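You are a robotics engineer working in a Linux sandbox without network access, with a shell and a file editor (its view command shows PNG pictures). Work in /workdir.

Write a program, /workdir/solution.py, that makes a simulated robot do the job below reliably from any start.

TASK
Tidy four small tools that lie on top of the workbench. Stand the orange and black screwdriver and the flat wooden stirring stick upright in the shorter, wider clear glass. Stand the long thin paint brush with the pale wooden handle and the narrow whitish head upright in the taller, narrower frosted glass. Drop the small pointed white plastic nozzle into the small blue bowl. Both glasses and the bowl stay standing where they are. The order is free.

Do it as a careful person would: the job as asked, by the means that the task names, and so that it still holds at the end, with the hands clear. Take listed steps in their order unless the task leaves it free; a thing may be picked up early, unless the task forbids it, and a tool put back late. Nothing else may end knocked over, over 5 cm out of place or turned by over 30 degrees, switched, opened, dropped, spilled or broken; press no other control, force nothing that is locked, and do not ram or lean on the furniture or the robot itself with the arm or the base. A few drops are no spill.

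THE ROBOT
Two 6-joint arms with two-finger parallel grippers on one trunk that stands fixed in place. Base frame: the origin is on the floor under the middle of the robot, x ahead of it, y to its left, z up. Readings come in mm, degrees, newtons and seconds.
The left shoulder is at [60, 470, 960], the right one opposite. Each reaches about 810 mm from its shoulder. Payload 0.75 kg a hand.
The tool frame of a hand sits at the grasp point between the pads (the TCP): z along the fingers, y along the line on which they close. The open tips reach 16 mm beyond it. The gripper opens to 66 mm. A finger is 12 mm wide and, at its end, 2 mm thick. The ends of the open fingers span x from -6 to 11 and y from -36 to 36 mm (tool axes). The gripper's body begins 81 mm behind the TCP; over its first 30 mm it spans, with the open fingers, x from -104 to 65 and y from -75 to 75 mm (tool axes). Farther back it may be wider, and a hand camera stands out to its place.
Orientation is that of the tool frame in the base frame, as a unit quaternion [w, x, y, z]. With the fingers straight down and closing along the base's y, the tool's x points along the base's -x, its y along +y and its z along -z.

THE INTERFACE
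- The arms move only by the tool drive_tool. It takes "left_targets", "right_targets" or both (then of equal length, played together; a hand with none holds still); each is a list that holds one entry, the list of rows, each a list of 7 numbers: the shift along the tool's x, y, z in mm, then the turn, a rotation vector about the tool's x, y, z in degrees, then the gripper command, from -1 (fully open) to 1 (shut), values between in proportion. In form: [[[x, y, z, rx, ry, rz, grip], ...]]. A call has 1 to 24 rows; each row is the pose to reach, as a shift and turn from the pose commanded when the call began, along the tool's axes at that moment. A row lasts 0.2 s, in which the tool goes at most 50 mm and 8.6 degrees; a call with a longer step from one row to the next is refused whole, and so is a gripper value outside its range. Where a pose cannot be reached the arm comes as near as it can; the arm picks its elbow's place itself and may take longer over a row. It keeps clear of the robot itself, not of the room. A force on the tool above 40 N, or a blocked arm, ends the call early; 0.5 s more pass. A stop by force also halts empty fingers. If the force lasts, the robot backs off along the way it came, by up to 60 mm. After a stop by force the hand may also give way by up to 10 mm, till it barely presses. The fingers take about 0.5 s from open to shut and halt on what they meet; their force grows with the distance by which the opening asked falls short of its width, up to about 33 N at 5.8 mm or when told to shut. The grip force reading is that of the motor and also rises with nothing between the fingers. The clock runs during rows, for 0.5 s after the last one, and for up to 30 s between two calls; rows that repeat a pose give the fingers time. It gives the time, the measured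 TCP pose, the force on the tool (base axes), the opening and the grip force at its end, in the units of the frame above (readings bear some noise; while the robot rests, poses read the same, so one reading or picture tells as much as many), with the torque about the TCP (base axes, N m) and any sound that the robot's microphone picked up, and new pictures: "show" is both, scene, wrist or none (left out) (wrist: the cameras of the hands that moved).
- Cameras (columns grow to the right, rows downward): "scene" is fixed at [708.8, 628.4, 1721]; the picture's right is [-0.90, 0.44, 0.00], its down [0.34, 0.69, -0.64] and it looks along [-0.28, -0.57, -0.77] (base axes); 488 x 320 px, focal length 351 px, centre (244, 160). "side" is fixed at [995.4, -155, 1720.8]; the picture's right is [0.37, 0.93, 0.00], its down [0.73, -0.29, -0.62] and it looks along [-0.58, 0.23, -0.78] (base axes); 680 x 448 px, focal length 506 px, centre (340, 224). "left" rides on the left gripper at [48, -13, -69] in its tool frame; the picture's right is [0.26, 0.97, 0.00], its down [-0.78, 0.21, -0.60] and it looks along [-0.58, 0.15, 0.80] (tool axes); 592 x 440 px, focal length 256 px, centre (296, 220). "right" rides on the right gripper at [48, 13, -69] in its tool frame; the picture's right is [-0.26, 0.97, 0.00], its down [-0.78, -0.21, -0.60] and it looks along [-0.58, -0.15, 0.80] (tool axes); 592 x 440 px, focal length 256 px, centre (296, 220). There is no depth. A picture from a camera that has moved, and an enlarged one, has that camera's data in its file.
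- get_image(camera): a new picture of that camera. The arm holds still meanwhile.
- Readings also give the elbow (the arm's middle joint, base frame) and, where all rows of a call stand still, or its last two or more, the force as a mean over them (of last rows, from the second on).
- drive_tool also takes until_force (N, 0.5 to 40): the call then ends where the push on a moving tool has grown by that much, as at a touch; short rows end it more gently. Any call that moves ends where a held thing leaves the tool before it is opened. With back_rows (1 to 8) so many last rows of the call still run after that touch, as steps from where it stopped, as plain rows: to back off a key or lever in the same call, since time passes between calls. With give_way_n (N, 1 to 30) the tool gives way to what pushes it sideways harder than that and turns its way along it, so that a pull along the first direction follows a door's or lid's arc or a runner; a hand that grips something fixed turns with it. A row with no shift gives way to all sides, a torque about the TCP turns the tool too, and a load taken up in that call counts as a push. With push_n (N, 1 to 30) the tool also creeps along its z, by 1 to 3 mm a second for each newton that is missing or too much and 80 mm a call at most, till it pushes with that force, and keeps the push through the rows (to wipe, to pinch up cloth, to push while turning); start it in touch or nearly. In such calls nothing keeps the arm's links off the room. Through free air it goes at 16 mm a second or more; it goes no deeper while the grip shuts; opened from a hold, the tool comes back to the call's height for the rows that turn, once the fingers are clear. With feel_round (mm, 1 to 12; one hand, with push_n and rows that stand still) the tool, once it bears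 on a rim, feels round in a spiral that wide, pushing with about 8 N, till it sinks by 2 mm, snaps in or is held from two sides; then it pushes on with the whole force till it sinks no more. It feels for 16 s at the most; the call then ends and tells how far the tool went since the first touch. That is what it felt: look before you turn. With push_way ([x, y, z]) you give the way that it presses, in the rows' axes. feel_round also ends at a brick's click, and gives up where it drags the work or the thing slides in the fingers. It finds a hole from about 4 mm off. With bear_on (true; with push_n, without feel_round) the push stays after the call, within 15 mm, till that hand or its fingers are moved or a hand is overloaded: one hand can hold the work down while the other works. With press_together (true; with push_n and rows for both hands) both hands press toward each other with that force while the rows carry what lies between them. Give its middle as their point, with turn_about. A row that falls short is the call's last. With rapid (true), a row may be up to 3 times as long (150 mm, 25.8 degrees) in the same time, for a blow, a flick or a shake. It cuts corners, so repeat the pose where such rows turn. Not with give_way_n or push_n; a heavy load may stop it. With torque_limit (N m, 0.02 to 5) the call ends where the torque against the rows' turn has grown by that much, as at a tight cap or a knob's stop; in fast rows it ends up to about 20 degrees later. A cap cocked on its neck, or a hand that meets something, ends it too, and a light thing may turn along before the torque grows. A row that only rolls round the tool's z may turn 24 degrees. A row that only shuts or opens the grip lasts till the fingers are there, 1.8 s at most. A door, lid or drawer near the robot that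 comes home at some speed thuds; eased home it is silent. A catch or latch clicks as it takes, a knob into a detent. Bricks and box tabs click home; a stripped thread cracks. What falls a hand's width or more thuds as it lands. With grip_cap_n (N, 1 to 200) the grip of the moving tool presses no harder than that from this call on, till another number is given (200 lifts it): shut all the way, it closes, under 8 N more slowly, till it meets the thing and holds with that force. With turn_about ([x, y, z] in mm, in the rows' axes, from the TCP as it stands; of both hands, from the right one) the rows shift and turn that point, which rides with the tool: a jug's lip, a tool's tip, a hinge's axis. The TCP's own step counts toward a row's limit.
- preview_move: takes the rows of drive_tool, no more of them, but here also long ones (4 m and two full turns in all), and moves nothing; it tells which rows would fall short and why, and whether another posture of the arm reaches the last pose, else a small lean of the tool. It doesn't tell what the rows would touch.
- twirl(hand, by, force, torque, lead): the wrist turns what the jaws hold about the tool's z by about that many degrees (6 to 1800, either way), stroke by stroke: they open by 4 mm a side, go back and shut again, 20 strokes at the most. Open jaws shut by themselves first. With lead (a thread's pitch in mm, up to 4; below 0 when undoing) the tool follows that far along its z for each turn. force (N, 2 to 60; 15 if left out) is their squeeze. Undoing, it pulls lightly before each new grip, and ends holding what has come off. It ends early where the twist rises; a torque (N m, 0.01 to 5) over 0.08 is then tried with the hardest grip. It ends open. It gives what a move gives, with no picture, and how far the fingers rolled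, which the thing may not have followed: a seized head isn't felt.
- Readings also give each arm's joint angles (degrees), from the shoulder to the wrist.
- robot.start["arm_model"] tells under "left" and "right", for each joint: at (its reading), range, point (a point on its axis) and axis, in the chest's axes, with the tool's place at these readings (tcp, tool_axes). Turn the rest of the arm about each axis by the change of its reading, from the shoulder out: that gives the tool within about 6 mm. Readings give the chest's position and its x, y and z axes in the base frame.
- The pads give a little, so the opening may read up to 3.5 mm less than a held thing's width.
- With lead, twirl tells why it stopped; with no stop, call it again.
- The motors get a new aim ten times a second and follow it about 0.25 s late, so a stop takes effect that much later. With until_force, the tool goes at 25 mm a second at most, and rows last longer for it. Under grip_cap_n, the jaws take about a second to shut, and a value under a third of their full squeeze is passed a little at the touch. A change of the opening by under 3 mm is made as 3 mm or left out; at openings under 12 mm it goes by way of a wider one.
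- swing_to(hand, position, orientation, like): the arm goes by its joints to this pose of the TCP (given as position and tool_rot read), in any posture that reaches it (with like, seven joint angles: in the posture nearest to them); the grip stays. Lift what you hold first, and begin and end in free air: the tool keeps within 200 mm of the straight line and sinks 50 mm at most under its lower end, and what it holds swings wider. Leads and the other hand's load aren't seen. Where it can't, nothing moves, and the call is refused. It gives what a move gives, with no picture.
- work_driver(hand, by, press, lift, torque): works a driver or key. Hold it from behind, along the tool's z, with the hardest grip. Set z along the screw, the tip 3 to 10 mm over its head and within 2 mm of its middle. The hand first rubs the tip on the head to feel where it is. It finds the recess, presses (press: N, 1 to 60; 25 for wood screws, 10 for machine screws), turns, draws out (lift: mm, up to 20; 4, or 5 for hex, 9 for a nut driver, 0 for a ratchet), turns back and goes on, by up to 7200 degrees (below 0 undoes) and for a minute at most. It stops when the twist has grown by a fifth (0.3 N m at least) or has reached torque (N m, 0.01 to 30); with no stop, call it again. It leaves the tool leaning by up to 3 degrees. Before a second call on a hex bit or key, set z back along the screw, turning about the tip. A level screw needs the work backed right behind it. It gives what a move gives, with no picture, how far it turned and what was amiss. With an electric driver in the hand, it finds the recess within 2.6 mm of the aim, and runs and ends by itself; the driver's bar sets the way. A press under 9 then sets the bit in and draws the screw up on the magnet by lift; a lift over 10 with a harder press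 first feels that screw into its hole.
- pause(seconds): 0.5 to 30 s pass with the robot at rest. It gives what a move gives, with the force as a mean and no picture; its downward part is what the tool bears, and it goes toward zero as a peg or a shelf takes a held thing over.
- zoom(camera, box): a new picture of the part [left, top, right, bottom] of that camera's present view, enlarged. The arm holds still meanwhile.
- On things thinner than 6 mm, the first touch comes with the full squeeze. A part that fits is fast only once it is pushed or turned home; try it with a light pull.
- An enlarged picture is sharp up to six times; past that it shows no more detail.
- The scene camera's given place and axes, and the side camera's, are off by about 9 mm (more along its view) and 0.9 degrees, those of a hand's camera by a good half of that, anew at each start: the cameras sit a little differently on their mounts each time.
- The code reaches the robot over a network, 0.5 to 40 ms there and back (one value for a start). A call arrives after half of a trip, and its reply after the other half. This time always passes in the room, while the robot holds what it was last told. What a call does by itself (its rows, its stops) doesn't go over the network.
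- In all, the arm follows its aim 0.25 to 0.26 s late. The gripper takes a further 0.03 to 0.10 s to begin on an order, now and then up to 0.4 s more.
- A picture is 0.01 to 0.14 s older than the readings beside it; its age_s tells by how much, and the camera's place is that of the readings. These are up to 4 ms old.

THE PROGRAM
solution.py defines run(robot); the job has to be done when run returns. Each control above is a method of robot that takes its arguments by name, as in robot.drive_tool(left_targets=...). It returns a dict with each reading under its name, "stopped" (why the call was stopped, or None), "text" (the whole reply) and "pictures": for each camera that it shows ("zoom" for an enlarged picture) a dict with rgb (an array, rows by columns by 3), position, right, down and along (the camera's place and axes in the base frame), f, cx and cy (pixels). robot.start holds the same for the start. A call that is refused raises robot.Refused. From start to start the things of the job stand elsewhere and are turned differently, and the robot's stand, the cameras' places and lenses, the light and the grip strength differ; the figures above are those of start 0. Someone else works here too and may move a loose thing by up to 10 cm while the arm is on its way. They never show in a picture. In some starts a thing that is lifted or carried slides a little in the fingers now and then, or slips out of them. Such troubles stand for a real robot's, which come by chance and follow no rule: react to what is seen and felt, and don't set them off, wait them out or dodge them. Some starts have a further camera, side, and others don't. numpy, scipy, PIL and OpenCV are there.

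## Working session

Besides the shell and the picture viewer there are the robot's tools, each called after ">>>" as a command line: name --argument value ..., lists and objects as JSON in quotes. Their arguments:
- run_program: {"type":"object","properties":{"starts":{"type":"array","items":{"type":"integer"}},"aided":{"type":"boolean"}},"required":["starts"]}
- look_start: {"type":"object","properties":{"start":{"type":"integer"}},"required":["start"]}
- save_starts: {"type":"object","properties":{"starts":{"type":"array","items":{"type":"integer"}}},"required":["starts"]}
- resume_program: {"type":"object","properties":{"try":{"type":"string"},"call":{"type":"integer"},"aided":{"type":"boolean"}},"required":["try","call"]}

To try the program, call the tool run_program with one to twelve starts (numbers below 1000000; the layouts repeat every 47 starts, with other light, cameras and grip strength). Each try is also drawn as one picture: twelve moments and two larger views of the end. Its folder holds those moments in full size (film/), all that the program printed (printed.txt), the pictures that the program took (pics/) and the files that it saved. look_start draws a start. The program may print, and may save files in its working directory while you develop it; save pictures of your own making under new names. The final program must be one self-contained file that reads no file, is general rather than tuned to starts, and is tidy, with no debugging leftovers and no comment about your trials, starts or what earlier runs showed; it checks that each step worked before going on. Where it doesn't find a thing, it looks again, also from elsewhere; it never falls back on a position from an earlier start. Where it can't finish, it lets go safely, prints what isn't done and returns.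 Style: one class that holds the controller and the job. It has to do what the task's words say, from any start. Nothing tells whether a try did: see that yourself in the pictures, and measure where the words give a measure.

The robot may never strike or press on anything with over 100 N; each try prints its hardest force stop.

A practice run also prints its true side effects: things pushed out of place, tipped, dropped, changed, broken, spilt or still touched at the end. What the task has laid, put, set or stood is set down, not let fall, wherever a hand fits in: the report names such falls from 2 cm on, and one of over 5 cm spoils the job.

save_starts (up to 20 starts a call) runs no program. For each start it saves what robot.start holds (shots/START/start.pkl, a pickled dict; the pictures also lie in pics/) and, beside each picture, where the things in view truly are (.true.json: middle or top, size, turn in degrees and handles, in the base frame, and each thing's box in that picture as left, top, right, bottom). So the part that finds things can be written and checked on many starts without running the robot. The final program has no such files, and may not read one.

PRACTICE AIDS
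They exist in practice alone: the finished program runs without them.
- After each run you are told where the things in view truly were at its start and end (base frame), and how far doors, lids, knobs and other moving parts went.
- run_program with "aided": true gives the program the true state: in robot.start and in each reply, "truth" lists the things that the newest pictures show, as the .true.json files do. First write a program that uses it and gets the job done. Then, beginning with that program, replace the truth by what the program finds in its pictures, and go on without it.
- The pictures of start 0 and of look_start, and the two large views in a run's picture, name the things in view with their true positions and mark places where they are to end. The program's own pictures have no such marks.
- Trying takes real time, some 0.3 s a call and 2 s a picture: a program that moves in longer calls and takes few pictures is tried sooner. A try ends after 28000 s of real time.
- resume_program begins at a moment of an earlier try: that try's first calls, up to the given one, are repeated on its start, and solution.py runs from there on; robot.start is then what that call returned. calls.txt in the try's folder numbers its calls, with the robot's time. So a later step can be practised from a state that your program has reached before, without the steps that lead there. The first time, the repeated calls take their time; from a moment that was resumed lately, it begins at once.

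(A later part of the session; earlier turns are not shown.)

```bash
cd /workdir/dev; cat src/10_geometry.py src/20_cameras.py
```

```text
import cv2
import numpy as np
from contextlib import suppress
from itertools import product
from types import SimpleNamespace as Record
from scipy.optimize import least_squares
from scipy.spatial import cKDTree
from scipy.spatial.transform import Rotation

UP = np.array([0.0, 0.0, 1.0])
HANDS = ("left", "right")
BENCH_HEIGHT = 880.0  # nominal; refined from the pictures
FULL_OPENING = 66.0
TIP_REACH = 16.0  # of the fingertips beyond the grasp point
JOINTS = [0, 1, 3, 4, 5, 6]  # the third of the seven listed joints does not move
POINTING_AHEAD = np.array([[0.0, 0.0, 1.0], [0.0, 1.0, 0.0], [-1.0, 0.0, 0.0]])


# ---------------------------------------------------------------- poses and arms

def norm(v):
    return np.linalg.norm(v, axis=-1)


def unit(v):
    v = np.asarray(v, float)
    return v / (norm(v)[..., None] + 1e-12)


def heading(degrees):
    """Level unit vectors at these angles from the base's x."""
    a = np.radians(degrees)
    return np.stack([np.cos(a), np.sin(a), np.zeros_like(a)], -1)


def ring(centre, radius):
    return centre + radius * heading(np.arange(0.0, 360, 90))


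def turn(vector):
    """Rotation matrices of rotation vectors in degrees."""
    return Rotation.from_rotvec(vector, degrees=True).as_matrix()


def turn_of(matrix):
    return Rotation.from_matrix(matrix).as_rotvec(degrees=True)


def pose(rotation, position):
    """4 x 4 poses; both arguments may carry leading dimensions."""
    rotation, position = np.asarray(rotation, float), np.asarray(position, float)
    result = np.zeros(np.broadcast_shapes(rotation.shape[:-2], position.shape[:-1]) + (4, 4))
    result[..., :3, :3], result[..., :3, 3], result[..., 3, 3] = rotation, position, 1
    return result


def shifted(frame, shift):
    return pose(frame[..., :3, :3], frame[..., :3, 3] + shift)


def backed(tool, distance):
    """Tool poses drawn back along the fingers."""
    return shifted(tool, -np.asarray(distance)[..., None] * tool[..., :3, 2])


def placed(frame, points):
    """Points (n, 3) given in a frame, or in each of many, in the base frame."""
    return points @ np.swapaxes(frame[..., :3, :3], -1, -2) + frame[..., None, :3, 3]


def axes(z, x):
    """Rotation whose z axis is z and whose x axis is as near to x as can be."""
    z, x = np.broadcast_arrays(unit(z), x)
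    y = unit(np.cross(z, x))
    return np.stack([np.cross(y, z), y, z], -1)


def gap(a, b):
    """Distance and angle between two poses."""
    return norm(b[:3, 3] - a[:3, 3]), norm(turn_of(a[:3, :3].T @ b[:3, :3]))


def between(a, b, fractions):
    """Poses on the straight way from a to b."""
    fractions = np.asarray(fractions, float)[:, None]
    rotation = a[:3, :3] @ turn(fractions * turn_of(a[:3, :3].T @ b[:3, :3]))
    return pose(rotation, a[:3, 3] + fractions * (b[:3, 3] - a[:3, 3]))


def other_hand(hand):
    return HANDS[hand == HANDS[0]]


def arm_from_model(model, chest):
    point, at = np.array(model["point"]) + chest, np.array(model["at"])
    upper, sign = point[3] - point[1], np.sign(model["axis"][0][2])
    return Record(shoulder=point[1], upper=norm(upper), fore=norm(point[5] - point[3]),
                  hand=norm(np.array(model["tcp"]) + chest - point[5]),
                  rise=np.degrees(np.arctan2(upper[2], upper @ heading(sign * at[0]))) + at[1],
                  sign=sign, range=np.array(model["range"])[JOINTS])


def forearm_axes(arm, q):
    angles = np.stack([arm.sign * q[..., 0], q[..., 1] + q[..., 2] - 90], -1)
    matrix = Rotation.from_euler("ZY", angles.reshape(-1, 2), degrees=True).as_matrix()
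    return matrix.reshape(q.shape[:-1] + (3, 3))


def forward(arm, q):
    """Tool pose, elbow and wrist at the joint angles q (..., 6)."""
    rise = np.radians(arm.rise - q[..., 1:2])
    elbow = arm.shoulder + arm.upper * (heading(arm.sign * q[..., 0]) * np.cos(rise) + UP * np.sin(rise))
    forearm = forearm_axes(arm, q)
    wrist = elbow + arm.fore * forearm[..., 0]
    angles = (q[..., 3:] * [arm.sign, 1, arm.sign]).reshape(-1, 3)
    bend = Rotation.from_euler("XYX", angles, degrees=True).as_matrix().reshape(forearm.shape)
    rotation = forearm @ bend @ POINTING_AHEAD
    return pose(rotation, wrist + arm.hand * rotation[..., 2]), elbow, wrist


def inverse(arm, tool):
    """Joint angles (elbow up, wrist bent forward) for tool poses; NaN where the arm is too short."""
    wrist = tool[..., :3, 3] - arm.hand * tool[..., :3, 2] - arm.shoulder
    reach = norm(wrist)
    with np.errstate(invalid="ignore"):
        above = np.degrees(np.arccos((reach ** 2 + arm.upper ** 2 - arm.fore ** 2) / (2 * reach * arm.upper)))
        below = np.degrees(np.arccos((reach ** 2 + arm.fore ** 2 - arm.upper ** 2) / (2 * reach * arm.fore)))
    slope = np.degrees(np.arcsin(wrist[..., 2] / reach))
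    q = np.zeros(reach.shape + (6,))
    q[..., 0] = arm.sign * np.degrees(np.arctan2(wrist[..., 1], wrist[..., 0]))
    q[..., 1] = arm.rise - slope - above
    q[..., 2] = 90 - q[..., 1] - slope + below
    m = np.swapaxes(forearm_axes(arm, np.nan_to_num(q)), -1, -2) @ tool[..., :3, :3] @ POINTING_AHEAD.T
    q[..., 3] = arm.sign * np.degrees(np.arctan2(m[..., 1, 0], -m[..., 2, 0]))
    q[..., 4] = np.degrees(np.arccos(np.clip(m[..., 0, 0], -1, 1)))
    q[..., 5] = arm.sign * np.degrees(np.arctan2(m[..., 0, 1], m[..., 0, 2]))
    return q


def joint_room(arm, q):
    """Degrees left to the nearest joint limit, a straight wrist or (two millimetres for one) a stretched arm."""
    to_limit = np.minimum(q - arm.range[:, 0], arm.range[:, 1] - q).min(-1)
    bend = np.radians(np.maximum(q[..., 2] - 90 + arm.rise, 0))
    to_stretched = ((arm.upper + arm.fore) * (1 - np.cos(bend / 2)) - 3) / 2
    return np.nan_to_num(np.min([to_limit, to_stretched, q[..., 4] - 10], 0), nan=-90)


def friction_lead(arm, q, way):
    """How far (degrees) a command must run ahead of each joint that last moved the given way."""
    load = np.clip(norm((forward(arm, q)[2] - arm.shoulder)[..., :2]) - 330, -50, 280)[..., None]
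    band = np.array([0.15, 0.7, 0.4, 0.15, 0.3, 0.15]) + load * np.array([0, 0.0025, 0, 0, 0, 0])
    sag = np.array([0, 0.2, 0, 0, 0.2, 0]) + load * np.array([0, 0.006, 0, 0, 0, 0])
    return way * band - sag


def eased(waypoints, arm, speed):
    """Rows of joint angles through the waypoints, starting and ending gently."""
    dense = np.concatenate([np.linspace(a, b, 12, endpoint=False) for a, b in zip(waypoints, waypoints[1:])]
                           + [waypoints[-1:]])
    tools = forward(arm, dense)[0]
    turns = norm(turn_of(np.swapaxes(tools[:-1, :3, :3], 1, 2) @ tools[1:, :3, :3]))
    steps = np.max([norm(np.diff(tools[:, :3, 3], axis=0)) / speed, turns * 5.5 / speed,
                    np.abs(np.diff(dense, axis=0)).max(1) * 4 / speed], 0)
    covered = np.concatenate([[0], np.cumsum(steps + 1e-6)])
    pace = np.ones(int(covered[-1]) + 1 + 2 * (covered[-1] > 1))
    pace[[0, -1]] = 0.4
    marks = np.cumsum(pace) / pace.sum() * covered[-1]
    return np.stack([np.interp(marks, covered, column) for column in dense.T], -1)


# ---------------------------------------------------------------- cameras, aligned on the bench's grain

MAP_CORNER, MAP_SHAPE = np.array([150.0, -400.0]), (800, 1050)  # top view of the bench, 1 mm a pixel
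PATCH = 40


def view_of(name, picture, frame=None):
    """A picture with its camera's pose (columns: right, down, along): as the robot gives it, and as believed."""
    rotation = Rotation.from_matrix(np.column_stack([picture["right"], picture["down"], picture["along"]]))
    given = pose(rotation.as_matrix(), picture["position"])
    view = Record(name=name, rgb=np.asarray(picture["rgb"]), given=given, frame=given if frame is None else frame,
                  f=picture["f"], centre=np.array([picture["cx"], picture["cy"]]) - 0.5, cache={})
    view.wood = wood_colour(view)
    return view


def project(view, points, frame=None):
    """Pixels and depths of points in the base frame."""
    frame = view.frame if frame is None else frame
    local = (points - frame[:3, 3]) @ frame[:3, :3]
    return local[..., :2] / np.maximum(local[..., 2:], 1) * view.f + view.centre, local[..., 2]


def on_level(view, pixels, height, frame=None):
    """Where the rays of these pixels meet a level plane."""
    frame = view.frame if frame is None else frame
    local = np.concatenate([(pixels - view.centre) / view.f, np.ones(pixels.shape[:-1] + (1,))], -1)
    ray = local @ frame[:3, :3].T
    return frame[:3, 3] + ray * (height - frame[2, 3]) / np.minimum(ray[..., 2:], -1e-3)


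def inside(view, pixels, margin=0):
    rows, columns = view.rgb.shape[:2]
    return np.all((pixels >= margin) & (pixels <= np.array([columns, rows]) - 1 - margin), -1)


def lookup(image, pixels):
    """Interpolated image values at pixels (..., 2); zero outside the picture."""
    flat = pixels.reshape(-1, 2).astype(np.float32)
    padded = np.concatenate([flat, np.zeros((1024 - len(flat) % 1024, 2), np.float32)]).reshape(-1, 1024, 2)
    values = cv2.remap(image, padded, None, cv2.INTER_LINEAR)
    return values.reshape((-1,) + image.shape[2:])[:len(flat)].reshape(pixels.shape[:-1] + image.shape[2:])


def blur(image, sigma):
    return cv2.GaussianBlur(image, (0, 0), sigma)


def map_points(cells, height):
    """Base-frame points of map cells (row, column)."""
    cells = np.asarray(cells, float)
    return np.concatenate([cells + MAP_CORNER, np.full(cells.shape[:-1] + (1,), height)], -1)


def shades(rgb):
    """Logarithmic lightness, yellowness and redness."""
    r, g, b = np.moveaxis(np.log(np.asarray(rgb, np.float32) + 8), -1, 0)
    return np.stack([(r + g + b) / 3, (r + g) / 2 - b, r - g], -1)


def wood_colour(view):
    """The bench's shade in this picture: the commonest light, yellowish one where the bench may be."""
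    cells = np.mgrid[150:MAP_SHAPE[0]:8, 150:MAP_SHAPE[1] - 100:8].reshape(2, -1).T
    pixels, depth = project(view, map_points(cells, BENCH_HEIGHT))
    seen = shades(lookup(view.rgb, pixels[inside(view, pixels) & (depth > 20)]))
    seen = seen[(seen[:, 0] > 4.5) & (seen[:, 1] > 0.15) & (seen[:, 1] < 0.8) & (seen[:, 2] > 0.02)]
    if len(seen) < 20:
        return np.array([5.2, 0.4, 0.16], np.float32)
    return np.median(seen[seen[:, 0] >= np.percentile(seen[:, 0], 30)], 0)


def top_view(view, height):
    """The bench's fine grain and paint spots from above, with a weight that is zero where hidden."""
    if "grain" not in view.cache:
        off = shades(blur(view.rgb, 0.8)) - view.wood
        bench = (off[..., 0] > -0.45) & (off[..., 1] < 0.25) & (np.abs(off[..., 2] - 0.3 * off[..., 1]) < 0.1)
        light = np.log(view.rgb[..., 1].astype(np.float32) + view.rgb[..., 2] + 10)
        view.cache["grain"] = light, cv2.erode(bench.astype(np.float32), np.ones((5, 5)))
    to_camera = np.linalg.inv(view.frame)[:3] @ np.array(
        [[0, 1, MAP_CORNER[0]], [1, 0, MAP_CORNER[1]], [0, 0, height], [0, 0, 1]])
    lens = np.array([[view.f, 0, view.centre[0]], [0, view.f, view.centre[1]], [0, 0, 1]])
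    light, bench = (cv2.warpPerspective(image, lens @ to_camera, MAP_SHAPE[::-1],
                                        flags=cv2.INTER_LINEAR | cv2.WARP_INVERSE_MAP)
                    for image in view.cache["grain"])
    rows, columns = np.ogrid[:MAP_SHAPE[0], :MAP_SHAPE[1]]
    depth = (to_camera[2, 0] * columns + to_camera[2, 1] * rows + to_camera[2, 2]).astype(np.float32)
    pixel_area = depth * depth * depth / np.float32(view.f ** 2 * (view.frame[2, 3] - height))
    bench = ((bench > 0.99) & (depth > 20) & (pixel_area < 9)).astype(np.float32)
    fine, coarse = (blur(light * bench, s) / (blur(bench, s) + 1e-4) for s in (0.9, 4))
    return np.clip(fine - coarse, -0.07, 0.07) * bench, bench / (1 + pixel_area * pixel_area)


def match_patches(top, reference, radius, most=220):
    """Cells of a top view, and the cells of the reference where the same grain lies."""
    (grain, weight), (known, known_weight) = top, reference
    half = PATCH // 2
    filled = cv2.blur((weight > 0).astype(np.float32), (PATCH, PATCH))
    stride = int(np.clip(np.sqrt(np.sum((filled > 0.7) & (known_weight > 0)) / most), 8, 40))
    edge = half + radius
    cells = np.mgrid[edge:MAP_SHAPE[0] - edge:stride, edge:MAP_SHAPE[1] - edge:stride].reshape(2, -1).T
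    pairs = []
    for row, column in cells[(filled[tuple(cells.T)] > 0.7) & (known_weight[tuple(cells.T)] > 0)]:
        patch = grain[row - half:row + half + 1, column - half:column + half + 1]
        window = known[row - edge:row + edge + 1, column - edge:column + edge + 1]
        score = cv2.matchTemplate(window, patch, cv2.TM_CCORR_NORMED)
        i, j = np.unravel_index(np.argmax(score), score.shape)
        if score[i, j] > 0.3 and 0 < min(i, j) and max(i, j) < 2 * radius:
            s = score[i - 1:i + 2, j - 1:j + 2]
            slope = np.array([s[2, 1] - s[0, 1], s[1, 2] - s[1, 0]]) / 2
            bend = np.array([s[2, 1] + s[0, 1], s[1, 2] + s[1, 0]]) - 2 * s[1, 1]
            if bend.max() < -0.012:
                pairs.append([row, column, *(np.array([row + i, column + j]) - radius - slope / bend)])
    pairs = np.array(pairs, float).reshape(-1, 4)
    return pairs[:, :2], pairs[:, 2:]


def agreeing(cells, others, tolerance):
    """Marks the matches that one view of a plane explains."""
    if len(cells) < 8:
        return np.zeros(len(cells), bool)
    warp, marks = cv2.findHomography(cells, others, cv2.RANSAC, tolerance, maxIters=20000, confidence=0.999)
    return np.zeros(len(cells), bool) if warp is None else marks.ravel() > 0


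def nudged(frame, change):
    """A pose turned about its own origin (degrees) and shifted (mm), in base axes."""
    return pose(turn(change[:3]) @ frame[:3, :3], frame[:3, 3] + change[3:6])


def softened(errors):
    """Residuals whose squares grow only logarithmically."""
    return np.sign(errors) * np.sqrt(np.log1p(errors ** 2))


def align(view, bench_map, height):
    """Corrects the view's pose so that its grain falls on the map; returns the number of matches."""
    start, best = view.frame, (0, view.frame)
    retries = [sign * axis for axis in np.eye(3) * 4 for sign in (1, -1)]
    for radius, change in [(14, np.zeros(3)), (55, np.zeros(3))] + [(35, turned) for turned in retries]:
        view.frame = pose(turn(change) @ start[:3, :3], start[:3, 3])
        for reach, tolerance in ((radius, 2.5), (9, 1.5), (4, 1.0)):
            cells, others = match_patches(top_view(view, height), bench_map, reach)
            good = agreeing(cells, others, tolerance)
            if good.sum() < 10:
                break
            pixels, depth = project(view, map_points(cells[good], height))
            targets, noise = map_points(others[good], height), 0.5 + 0.4 * view.f / depth[:, None]

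            def misfit(x):
                errors = (project(view, targets, nudged(start, x))[0] - pixels) / noise
                return np.concatenate([softened(errors).ravel(), x[:3] / 3, x[3:] / 6])

            guess = np.concatenate([turn_of(view.frame[:3, :3] @ start[:3, :3].T), (view.frame - start)[:3, 3]])
            view.frame = nudged(start, least_squares(misfit, guess, method="lm").x)
        else:
            shift, angle = gap(view.given, view.frame)
            if shift < 60 and angle < 12 and good.sum() > best[0]:
                best = good.sum(), view.frame
            if best[0] >= 35 and good.mean() > 0.55:
                break
    view.frame = best[1]
    return best[0]


def merge(tops):
    total = sum(weight for _, weight in tops)
    return sum(grain * weight for grain, weight in tops) / (total + 1e-6), total


def adjust(views, height):
    """Fits the poses of all views, and the bench's height, to each other and to the given poses."""
    tops, links = [top_view(view, height) for view in views], []
    for i, first in enumerate(views):
        for j, second in enumerate(views[:i]):
            cells, others = match_patches(tops[i], tops[j], 8, most=90)
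            good = agreeing(cells, others, 1.2)
            if good.sum() >= 12:
                pixels, depth = project(second, map_points(others[good], height))
                links.append((i, j, project(first, map_points(cells[good], height))[0], pixels,
                              0.5 + 0.6 * second.f / depth[:, None]))
    doubt = np.array([[2.5] * 3 + [6.0] * 3 if view.name in HANDS else [0.55] * 3 + [6.0] * 3 for view in views])

    def misfit(x):
        changes = x[:-1].reshape(-1, 6)
        frames = [nudged(view.given, change) for view, change in zip(views, changes)]
        parts = [(changes / doubt).ravel(), [(x[-1] - BENCH_HEIGHT) / 3]]
        for i, j, pixels, others, noise in links:
            seen = project(views[j], on_level(views[i], pixels, x[-1], frames[i]), frames[j])[0]
            parts.append(softened((seen - others) / noise).ravel())
        return np.concatenate(parts)

    guess = [[*turn_of(v.frame[:3, :3] @ v.given[:3, :3].T), *(v.frame - v.given)[:3, 3]] for v in views]
    x = least_squares(misfit, np.append(guess, height), method="lm", max_nfev=1500).x
    for view, change in zip(views, x[:-1].reshape(-1, 6)):
        view.frame = nudged(view.given, change)
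    return x[-1]


def stitch(tiles):
    """One view from enlarged pictures that a camera took at the same enlargement, each with its own exposure."""
    centre = np.max([tile.centre for tile in tiles], 0)
    corners = [np.round(centre - tile.centre).astype(int) + 1 for tile in tiles]
    rows, columns = tiles[0].rgb.shape[:2]
    right, bottom = np.max(corners, 0)
    rgb = np.zeros((bottom + rows, right + columns, 3), np.float32)
    for tile, (left, top) in zip(tiles, corners):
        old = np.concatenate([rgb[top:top + rows, left - 1], rgb[top - 1, left:left + columns]])
        new = np.concatenate([tile.rgb[:, 0], tile.rgb[0]])
        weight = (old * new) ** 2 * (new < 252)  # the seam is to vanish where it is as light as the bench
        rgb[top:top + rows, left:left + columns] = tile.rgb * (np.sum(weight * old) + 1) / (np.sum(weight * new) + 1)
    view = Record(**{**vars(tiles[0]), "rgb": rgb[1:, 1:].copy(), "centre": centre, "cache": {}})
    view.wood = wood_colour(view)
    return view


def measured_mount(views, mount):
    """A hand camera's pose in the tool frame, from where its views show the open fingertips."""
    light = np.max([view.rgb[..., 1] / np.exp(view.wood[0]) for view in views], 0)
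    _, labels, patches, _ = cv2.connectedComponentsWithStats((light < 0.55).astype(np.uint8))
    pixels = np.argwhere((labels > 0) & (patches[labels, cv2.CC_STAT_AREA] > 5000))[:, ::-1]
    fingers = []
    for side in (1, -1):
        corners = np.array([[x, side * y, TIP_REACH] for x in (-6, 6) for y in (33, 35)])
        tip, root = project(views[0], np.array([corners.mean(0), [0, side * 36, -15]]), mount)[0]
        ways = heading(np.degrees(np.arctan2(*(tip - root)[::-1])) + np.arange(-40, 41, 10))[:, :2].T
        near = pixels[norm(pixels - tip) < 70]
        if len(near) == 0:
            return None
        fingers.append((corners, ways, (near @ ways).max(0) + 0.5))

    def misfit(shift):
        reaches = [(project(views[0], corners, shifted(mount, shift))[0] @ ways).max(0) - seen
                   for corners, ways, seen in fingers]
        return np.concatenate([*reaches, shift / 6])

    fit = least_squares(misfit, np.zeros(3))
    return shifted(mount, fit.x) if np.abs(fit.fun).max() < 4 else None
```

```bash
cd /workdir/dev; cat src/30_things.py
```

```text
# ---------------------------------------------------------------- the things, fitted to the pictures
# A thing's frame has its origin at the end that is to point down, and its z along the thing.

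def line(start, end):
    return np.linspace(start, end, 13)[1::2]


def turned_shape(profile, rings, colours, glass=False):
    """A round body from (height, radius) pairs, arcs that show as edges, and stretches of one colour.

    Its x is turned toward the camera, and angles count from there. The outline runs anticlockwise."""
    heights, radii = np.array(profile, float).T

    def surface(height, angle, beyond=0.0):
        return heading(angle) * (np.interp(height, heights, radii) + beyond)[..., None] + np.multiply.outer(height, UP)

    sides = [line(low, high) for low, high in zip(heights, heights[1:]) if high - low > 7]
    outline = [surface(side, 90.0) for side in sides] + [surface(side[::-1], -90.0) for side in sides]
    outline += [surface(height, line(a, b)) for height, ends in rings for a, b in zip(ends, ends[1:])]
    spots = [(colour, np.concatenate([surface(line(low, high), angle, *beyond) for angle in angles]))
             for colour, low, high, angles, *beyond in colours]
    return Record(heights=heights, radii=radii, length=heights[-1], flat=False, glass=glass,
                  outline=np.array(outline), spots=spots)


def flat_shape(length, width, thickness):
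    """A wooden strip with its x across its faces."""
    x, y, cuts = thickness / 2, width / 2, np.linspace(0, length, 9)
    outline = [line((a, b, low), (a, b, high)) for low, high in zip(cuts, cuts[1:])
               for a, b in ((x, y), (x, -y), (-x, y))]
    outline += [line((a, -y, end), (a, y, end)) for end in (0, length) for a in (x, -x)]
    spots = [("wood", np.concatenate([line((x, b, 0), (x, b, length)) for b in (-y / 2, y / 2)]))]
    return Record(heights=cuts, radii=np.full(len(cuts), y), length=length, flat=True, glass=False,
                  thickness=thickness, outline=np.array(outline), spots=spots)


def glass_shape(foot_radius, rim_radius, height):
    return turned_shape(np.linspace((0, foot_radius), (height, rim_radius), 6).tolist(),
                        [(4.0, (-80, -40, 0, 40, 80)), (height, (110, 180, 250))],
                        [("wood", 10, height - 10, (-40, 40))], glass=True)


FRONT, ROUND, FACE = (-70, 70), (-90, 90, 270), (-25, 25)
SHAPES = {
    "screwdriver": turned_shape(
        [(0, 9), (3, 13), (10, 16), (30, 16.5), (50, 16.3), (65, 15), (77, 13), (85, 12.3), (95, 13.5), (101, 11.5),
         (103, 3), (136, 3), (170, 3), (200, 3), (204, 1.5)],
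        [(3, ROUND), (15, FRONT), (77, FRONT), (101, ROUND)],
        [("orange", 3, 13, FACE), ("black", 20, 72, FACE), ("orange", 80, 98, FACE), ("grey", 109, 184, FACE),
         ("black", 190, 202, FACE)]),
    "brush": turned_shape(
        [(0, 7), (4, 10.5), (26, 12), (48, 13), (74, 13), (100, 13), (124, 13), (126, 10), (160, 8), (190, 8.5),
         (220, 9), (250, 7), (280, 4), (285, 2)],
        [(2, ROUND), (48, FRONT), (124, ROUND), (283, ROUND)],
        [("white", 4, 46, FACE), ("grey", 52, 120, FACE), ("wood", 130, 200, FACE), ("wood", 200, 280, FACE)]),
    "stick": flat_shape(280, 24, 5),
    "nozzle": turned_shape(
        [(0, 7.7), (13, 7.7), (34, 4.9), (56, 2)], [(0.0, ROUND)],
        [("white", 2, 26, FACE), ("white", 26, 52, FACE), ("other", 0, 56, (90,), 5), ("other", 0, 56, (-90,), 5),
         ("other", -16, -8, FACE)]),
    "clear glass": glass_shape(31, 36, 98),
    "frosted glass": glass_shape(28.5, 31.5, 115),
    "bowl": turned_shape([(0, 3), (1, 32), (7, 42), (14, 49), (21, 54), (28, 58), (35, 61), (42, 63), (44, 63)],
                         [(43.0, range(0, 361, 30))], [("blue", 15, 35, (130, 180, 230))]),
}
HOMES = {"nozzle": "bowl", "screwdriver": "clear glass", "stick": "clear glass", "brush": "frosted glass"}
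FLOORS = {"bowl": 8.0, "clear glass": 15.0, "frosted glass": 9.0}  # inside, over the bench
WALL = 3.0  # of a glass


def middle_of(name, frames):
    return frames[..., :3, 3] + frames[..., :3, 2] * SHAPES[name].length / 2


def ramp(values, zero, one):
    return np.clip((values - zero) / (one - zero), 0, 1)


def facing(shape, frames, eye):
    """The thing's frames, turned about its axis so that x and y point to the side of the eye."""
    axis = frames[:, :3, 2]
    towards = eye - frames[:, :3, 3]
    if not shape.flat:
        return pose(axes(axis, towards), frames[:, :3, 3])
    signs = np.where(np.einsum("ni,nij->nj", towards, frames[:, :3, :3]) < 0, -1.0, 1.0)
    signs[:, 2] = 1
    return pose(frames[:, :3, :3] * signs[:, None], frames[:, :3, 3])


def pixels_of(view, frames, points):
    """Pixels (frames, points, 2) of a thing's points in each of its frames."""
    local = placed((np.linalg.inv(view.frame) @ frames).astype(np.float32), points.astype(np.float32))
    return local[..., :2] * (view.f / np.maximum(local[..., 2:], 1)) + view.centre.astype(np.float32)


def tones(view):
    """The picture's shades relative to the bench's, and a fourth layer of ones that marks the picture's area."""
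    if "tones" not in view.cache:
        off = shades(blur(view.rgb, 0.7)) - view.wood
        view.cache["tones"] = np.dstack([off, np.ones(off.shape[:2])]).astype(np.float32)
    return view.cache["tones"]


def edge_marks(view, shape, frames, reach):
    """For each piece of the outline: how steady a step the picture has across it, and how much of it shows."""
    pieces = shape.outline.shape[:2]
    pixels = pixels_of(view, frames, shape.outline.reshape(-1, 3)).reshape(len(frames), *pieces, 2)
    run = np.gradient(pixels, axis=2)
    spacing = norm(run)[..., None] + 1e-6
    across = run[..., ::-1] * np.float32([reach, -reach]) / spacing
    one, other = lookup(tones(view), pixels + across), lookup(tones(view), pixels - across)
    steps = (one - other)[..., :3] * np.float32([1, 1.5, 2.5])
    step = steps.mean(2)
    steady = np.square(step).sum(-1) / (np.square(steps).sum(-1).mean(2) + 0.04 ** 2)
    shown = one[..., 3] * other[..., 3] * (np.maximum(one[..., 0], other[..., 0]) > -1.0)
    if shape.glass:  # a glass dims the wood behind it a little; before other things it hardly shows
        steady *= (step[..., 0] + np.minimum(step[..., 1], 0) < 0) * ramp(norm(step), 0.9, 0.5)
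        shown *= 0.2 + 0.8 * likeness("wood", other)
    return steady, shown.mean(2) * np.minimum(spacing.mean((2, 3)) / 2, 1)


def likeness(colour, tone):
    """From 0 to 1, how well shades relative to the bench's agree with a colour."""
    light, yellow, red = tone[..., 0], tone[..., 1], tone[..., 2]
    if colour == "black":
        return ramp(light, -0.5, -0.9)
    if colour == "orange":
        return ramp(red, 0.1, 0.22) * ramp(yellow, -0.1, 0.08) * ramp(light, -1.2, -0.8)
    if colour == "blue":
        return ramp(yellow, -0.3, -0.5) * ramp(red, -0.2, -0.35)
    if colour == "wood":
        return ramp(np.abs(yellow), 0.3, 0.15) * ramp(np.abs(red), 0.16, 0.09) * ramp(light, -1.0, -0.7)
    grey = ramp(yellow, -0.06, -0.18) * ramp(red, -0.3, -0.22) * ramp(light, -1.0, -0.7)
    white = grey * ramp(light, -0.5, 0.05)
    return {"grey": grey, "white": white, "other": 1 - white}[colour]


def unhidden(colour, tone):
    """Zero outside the picture and where it is as dark as the robot, unless the colour is dark itself."""
    return tone[..., 3] * (tone[..., 0] > {"black": -9, "blue": -1.2}.get(colour, -1.0))


def rate(views, shape, frames, reach):
    """How well the thing in each frame agrees with the views: as a sum, as a share of what could be, and
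    about how many whole views of it there are."""
    score, most = np.zeros((2, len(frames)))
    middle = frames[:, :3, 3].mean(0)
    for view in views:
        turned = facing(shape, frames, view.frame[:3, 3])
        steady, shown = edge_marks(view, shape, turned, max(1.1, reach * view.f / norm(middle - view.frame[:3, 3])))
        score += ((steady - 0.2) * shown).sum(1)
        most += 0.8 * shown.sum(1)
        for colour, points in shape.spots:
            tone = lookup(tones(view), pixels_of(view, turned, points))
            shown, usual = unhidden(colour, tone), 0.8 if colour in ("black", "wood", "other") else 0.4
            score += 3 * ((likeness(colour, tone) - usual) * shown).mean(1)
            most += 3 * (1 - usual) * shown.mean(1)
    return score, score / (most + 0.15 * len(shape.outline)), most / len(shape.outline)


def varied(frame, changes, pivot):
    """A frame turned about a point on its z and shifted, for each row of changes (degrees, mm) in its axes."""
    rotation = turn(changes[:, :3])
    return frame @ pose(rotation, changes[:, 3:] + pivot * (UP - rotation[..., 2]))


def refine(views, shape, frame, spread, pivot=None):
    """The best frame near this one; spread gives the likely turns and shifts in its axes, about a point on z."""
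    pivot = shape.length / 2 if pivot is None else pivot
    random, spread = np.random.default_rng(0), np.array(spread, float)
    sway = spread * [shape.length / 200, shape.length / 200, 0.2, 1, 1, 0.3]  # how far the outline moves, mm
    mean, scatter = np.zeros(6), np.eye(6)
    for count in [500, 250] + [120] * 14:
        x = np.vstack([mean, random.multivariate_normal(mean, scatter, count)])
        reach = np.clip(0.45 * np.sqrt(np.diag(scatter) @ sway ** 2), 0.9, 3.5)
        scores = rate(views, shape, varied(frame, x * spread, pivot), reach)[0] - 0.5 * np.square(x).sum(1)
        best = x[np.argsort(-scores)[:16]]
        mean, scatter = best.mean(0), 0.2 * scatter + 0.8 * (best - mean).T @ (best - mean) / len(best)
    frames = varied(frame, mean[None] * spread, pivot)
    score, quality, seen = rate(views, shape, frames, 1.2)
    return Record(frame=frames[0], score=score[0], quality=quality[0], seen=seen[0])


def best_apart(points, scores, distance, count):
    """Indices of the highest scores whose points keep a distance from each other."""
    scores, chosen = scores.copy(), []
    while len(chosen) < count and scores.max() > 0:
        chosen.append(np.argmax(scores))
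        scores[norm(points - points[chosen[-1]]) < distance] = 0
    return np.array(chosen, int)


def grid(area, step, heights):
    (x0, x1), (y0, y1) = area
    return np.stack(np.meshgrid(np.arange(x0, x1, step), np.arange(y0, y1, step), heights), -1).reshape(-1, 3)


def colour_seeds(views, colour, points):
    """Those of the points around which most of the views have this colour."""
    scores, around = np.zeros(len(points)), points[:, None] + 5 * heading(np.array([0.0, 120, 240]))
    for view in views:
        tone = lookup(tones(view), project(view, around)[0])
        scores += ((likeness(colour, tone) - 0.3) * unhidden(colour, tone)).sum(1)
    return points[best_apart(points, scores, 9, 60)]


def lying(points, anchors, slopes):
    """Frames in all directions that have one of the anchor heights of their axis at one of the points."""
    index, yaw, slope, anchor = (a.ravel() for a in np.meshgrid(
        np.arange(len(points)), np.arange(0.0, 360, 10), np.radians(slopes), anchors))
    axis = heading(yaw) * np.cos(slope)[:, None] + UP * np.sin(slope)[:, None]
    return pose(axes(axis, UP), points[index] - anchor[:, None] * axis)


def within(area, points, margin=0):
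    return np.all((points[..., :2] > area[:, 0] + margin) & (points[..., :2] < area[:, 1] - margin), -1)


def strips(views, shape, height, area):
    """Frames of a flat strip on the bench, wherever the view from above has two such long edges."""
    side, size = 600, 2  # a square of cells, two millimetres each
    middle = map_points(np.array(MAP_SHAPE) / 2, height + shape.thickness)
    cells = middle + size * (np.dstack([*np.mgrid[:side, :side], np.zeros((side, side))]) - [side / 2, side / 2, 0])
    total = np.zeros((side, side, 4), np.float32)
    for view in views:
        pixels, depth = project(view, cells)
        tone = lookup(tones(view), pixels)
        weight = cv2.erode(likeness("wood", tone) * tone[..., 3], np.ones((3, 3))) / (1 + (depth / view.f) ** 2)
        total += tone * blur(weight.astype(np.float32), 1.5)[..., None] * (weight > 0)[..., None]
    layers = np.float32([total[..., 0] / (total[..., 3] + 1e-6), within(area, cells, 2 * shape.radii[0])])
    frames, scores, offset = [], [], round(shape.radii[0] / size)
    for yaw in np.arange(0, 180, 1.5):
        matrix = cv2.getRotationMatrix2D((side / 2, side / 2), -yaw, 1)
        light, allowed = (cv2.warpAffine(layer, matrix, (side, side)) for layer in layers)
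        step = cv2.Sobel(light, -1, 1, 0, ksize=1)
        steady = cv2.blur(step, (1, 17)) ** 2 / (cv2.blur(step * step, (1, 17)) + 0.04 ** 2)
        both = np.sqrt(np.roll(steady, offset, 1) * np.roll(steady, -offset, 1))
        score = cv2.blur(both, (1, round(shape.length / size))) * allowed
        for _ in range(3):
            row, column = np.unravel_index(np.argmax(score), score.shape)
            y, x = size * (cv2.invertAffineTransform(matrix) @ [column, row, 1] - side / 2)
            centre = middle + [x, y, -shape.thickness / 2]
            frames.append(pose(axes(heading(yaw), UP), centre - heading(yaw) * shape.length / 2))
            scores.append(score[row, column])
            score[:, max(column - offset, 0):column + offset] = 0
    frames = np.array(frames)
    bare, covered = wood_votes(views, placed(frames, np.outer(shape.heights, UP)), -0.45)
    return frames[best_apart(np.arange(len(frames))[:, None], scores * np.mean(bare > covered, 1) ** 2, 1, 25)]


WORK_AREA = np.array([[160.0, 860], [-380, 700]])
CLUTTER_HEIGHT = 60  # of the tools that lie about
SEEDS = {  # colour, heights of its middle over the bench, where it lies along the thing, slopes of the thing
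    "screwdriver": ("orange", [15], [9, 90], [-2.7]),
    "brush": ("grey", [16, 28, 42], [24, 85], [0, 7, 14]),
    "nozzle": ("white", [8], [14, 30], [0]),
}
STANDING, LYING = (0, 0, 0, 4, 4, 0.5), (4, 2.5, 0, 2.5, 4, 7)


def search(views, name, height, area):
    """Fits of a thing that lies or stands anywhere in an area of the bench, the best first."""
    shape, spread = SHAPES[name], STANDING
    if name == "stick":
        frames, spread = strips(views, shape, height, area), (1.5, 0.3, 0, 0.7, 2.5, 15)
    elif name in SEEDS:
        colour, heights, anchors, slopes = SEEDS[name]
        points = colour_seeds(views, colour, grid(area, 4, height + np.array(heights)))
        frames, spread = lying(points, anchors, slopes), LYING
    else:
        frames = pose(np.eye(3), grid(area, 5, [height]))
    return best_fits(views, shape, frames, spread)


def merit(fit):
    return fit.score * max(fit.quality, 0) ** 3


def certainty(views, shape, fit):
    """A fit's quality, less for few views and for soft shading that would fit a little to the side as well."""
    shifts = 7 * heading(np.array([90.0, 270, 0, 180] if shape.glass else [90.0, 270]))
    aside = rate(views, shape, fit.frame @ pose(np.eye(3), shifts), 1.2)[1].mean()
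    return fit.quality - 0.5 * aside - 0.25 / max(fit.seen, 0.1)


def best_fits(views, shape, frames, spread, reach=2.5):
    """Fits from the most promising of many frames, the best first."""
    if len(frames) == 0:
        return []
    parts = np.array_split(frames, len(frames) // 2000 + 1)
    scores = np.concatenate([np.prod(np.maximum(rate(views, shape, part, reach)[:2], 0), 0) for part in parts])
    ends = np.hstack([frames[:, :3, 3], frames[:, :3, 3] + shape.length * frames[:, :3, 2]])
    fits = [refine(views, shape, frames[i], spread) for i in best_apart(ends, scores + 1e-9, 25, 4)]
    return sorted(fits, key=merit, reverse=True)


def search_around(views, shape, frame, spread, pivot):
    """Like refine, for a thing that may be so far off that a single fit would catch on a wrong edge."""
    frames = varied(frame, np.random.default_rng(0).standard_normal((6000, 6)) * spread, pivot)
    return best_fits(views, shape, frames, np.minimum(spread, [2, 2, 8, 4, 4, 8]), reach=4)[0]


def squared(frame):
    """The nearest frame, in the tool's, that lies midway between the fingers and along their faces."""
    return pose(axes(frame[:3, 2] * [1, 0, 1], frame[:3, 0] * [1, 0, 1]), frame[:3, 3] * [1, 0, 1])


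def fit_held(views, name, tool, frame, play):
    """The fit of a thing that was at this frame in the tool's and may have slid; the tool may be off by play."""
    shape, pivot, frame = SHAPES[name], np.linalg.inv(frame)[2, 3], tool @ frame
    if name == "nozzle":  # the fingers hide most of it
        return refine(views, shape, frame, (0, 0, 0, 4, 2, 4))
    fit = refine(views, shape, frame, (1.5, 3, 2 * shape.flat, 3, 3, 3), pivot)
    for doubtful, swing, slide in ((0.5, 5, 10), (0.43, 30, 25)):
        if fit.quality < doubtful:
            spread = (1.5 + play / 6, swing, (2 + play / 6) * shape.flat, 5 + play / 2, 2.5 + play, slide)
            other = search_around(views, shape, frame, spread, pivot)
            fit = other if other.score > fit.score + 3 else fit
    return fit


def search_inside(views, name, holder):
    """The best fit of a thing that stands or lies in its glass or bowl."""
    shape, random, count = SHAPES[name], np.random.default_rng(0), 6000
    way = heading(random.uniform(0, 360, count))
    spot = holder[:3, 3] + UP * FLOORS[HOMES[name]] + heading(random.uniform(0, 360, count)) * 22 * np.sqrt(
        random.random((count, 1)))
    if name == "nozzle":
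        frames, spread = pose(axes(way, UP), spot + UP * 10 - way * 22), (10, 8, 0, 3, 4, 4)
    else:
        axis = UP + way * random.uniform(0, 0.6, (count, 1))
        frames = pose(axes(axis, way + random.normal(0, 0.3, (count, 3))), spot)
        spread = (3, 3, 20 * shape.flat, 5, 5, 3)
    return best_fits(views, shape, frames, spread)[0]


def skin(shape):
    """Points about six millimetres apart on a thing's surface."""
    if shape.flat:
        return np.array([(0, y, z) for y in np.linspace(-1, 1, 5) * shape.radii[0]
                         for z in np.arange(0, shape.length + 1, 5)])
    profile = np.column_stack([shape.heights, shape.radii])
    run = np.concatenate([[0], np.cumsum(norm(np.diff(profile, axis=0)))])
    marks = np.linspace(0, run[-1], int(run[-1] / 6) + 2)
    return np.concatenate([heading(np.linspace(0, 360, int(radius) + 4)) * radius + UP * height for height, radius
                           in zip(np.interp(marks, run, shape.heights), np.interp(marks, run, shape.radii))])


def wood_votes(views, points, darkest):
    """In how many views each point lies before bare wood, and in how many before something else."""
    bare, covered = np.zeros((2,) + points.shape[:-1])
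    for view in views:
        tone = lookup(tones(view), project(view, points)[0])
        shown = unhidden("wood" if view.name in HANDS else "black", tone)
        wood = likeness("wood", tone) * ramp(tone[..., 0], darkest, 0.6 * darkest)
        bare, covered = bare + shown * wood, covered + shown * (1 - wood)
    return bare, covered


def bench_area(views, height):
    """The ranges of x and y that the bench's top takes up within the work area."""
    xs, ys = (np.arange(low, high, 4) for low, high in WORK_AREA)
    bare, covered = wood_votes(views, grid(WORK_AREA, 4, [height]).reshape(len(ys), len(xs), 3), -0.45)
    share = bare / (bare + covered + 0.01)
    along_x, along_y = (np.cumsum(np.percentile(share, 70, axis) - 0.85) for axis in (0, 1))
    return np.array([[xs[np.argmin(along_x[:60])], xs[-1]], [ys[np.argmin(along_y[:60])], ys[-1]]])


def clutter(views, height, area, known):
    """Points of the other things on the bench: most views show no bare wood through them."""
    levels = np.arange(20, CLUTTER_HEIGHT + 1, 10)
    cells = grid(area, 6, height + levels).reshape(len(np.arange(*area[1], 6)), -1, len(levels), 3)
    bare, covered = wood_votes(views, cells, -0.9)
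    unknown = within(area, cells, 15) & (cKDTree(known[:, :2]).query(cells[..., :2])[0] > 8)
    solid = unknown & (covered > 2 * bare + 0.5)
    solid = cv2.morphologyEx(np.cumprod(solid, 2).astype(np.uint8), cv2.MORPH_OPEN, np.ones((3, 3)))
    return cells[solid > 0]
```

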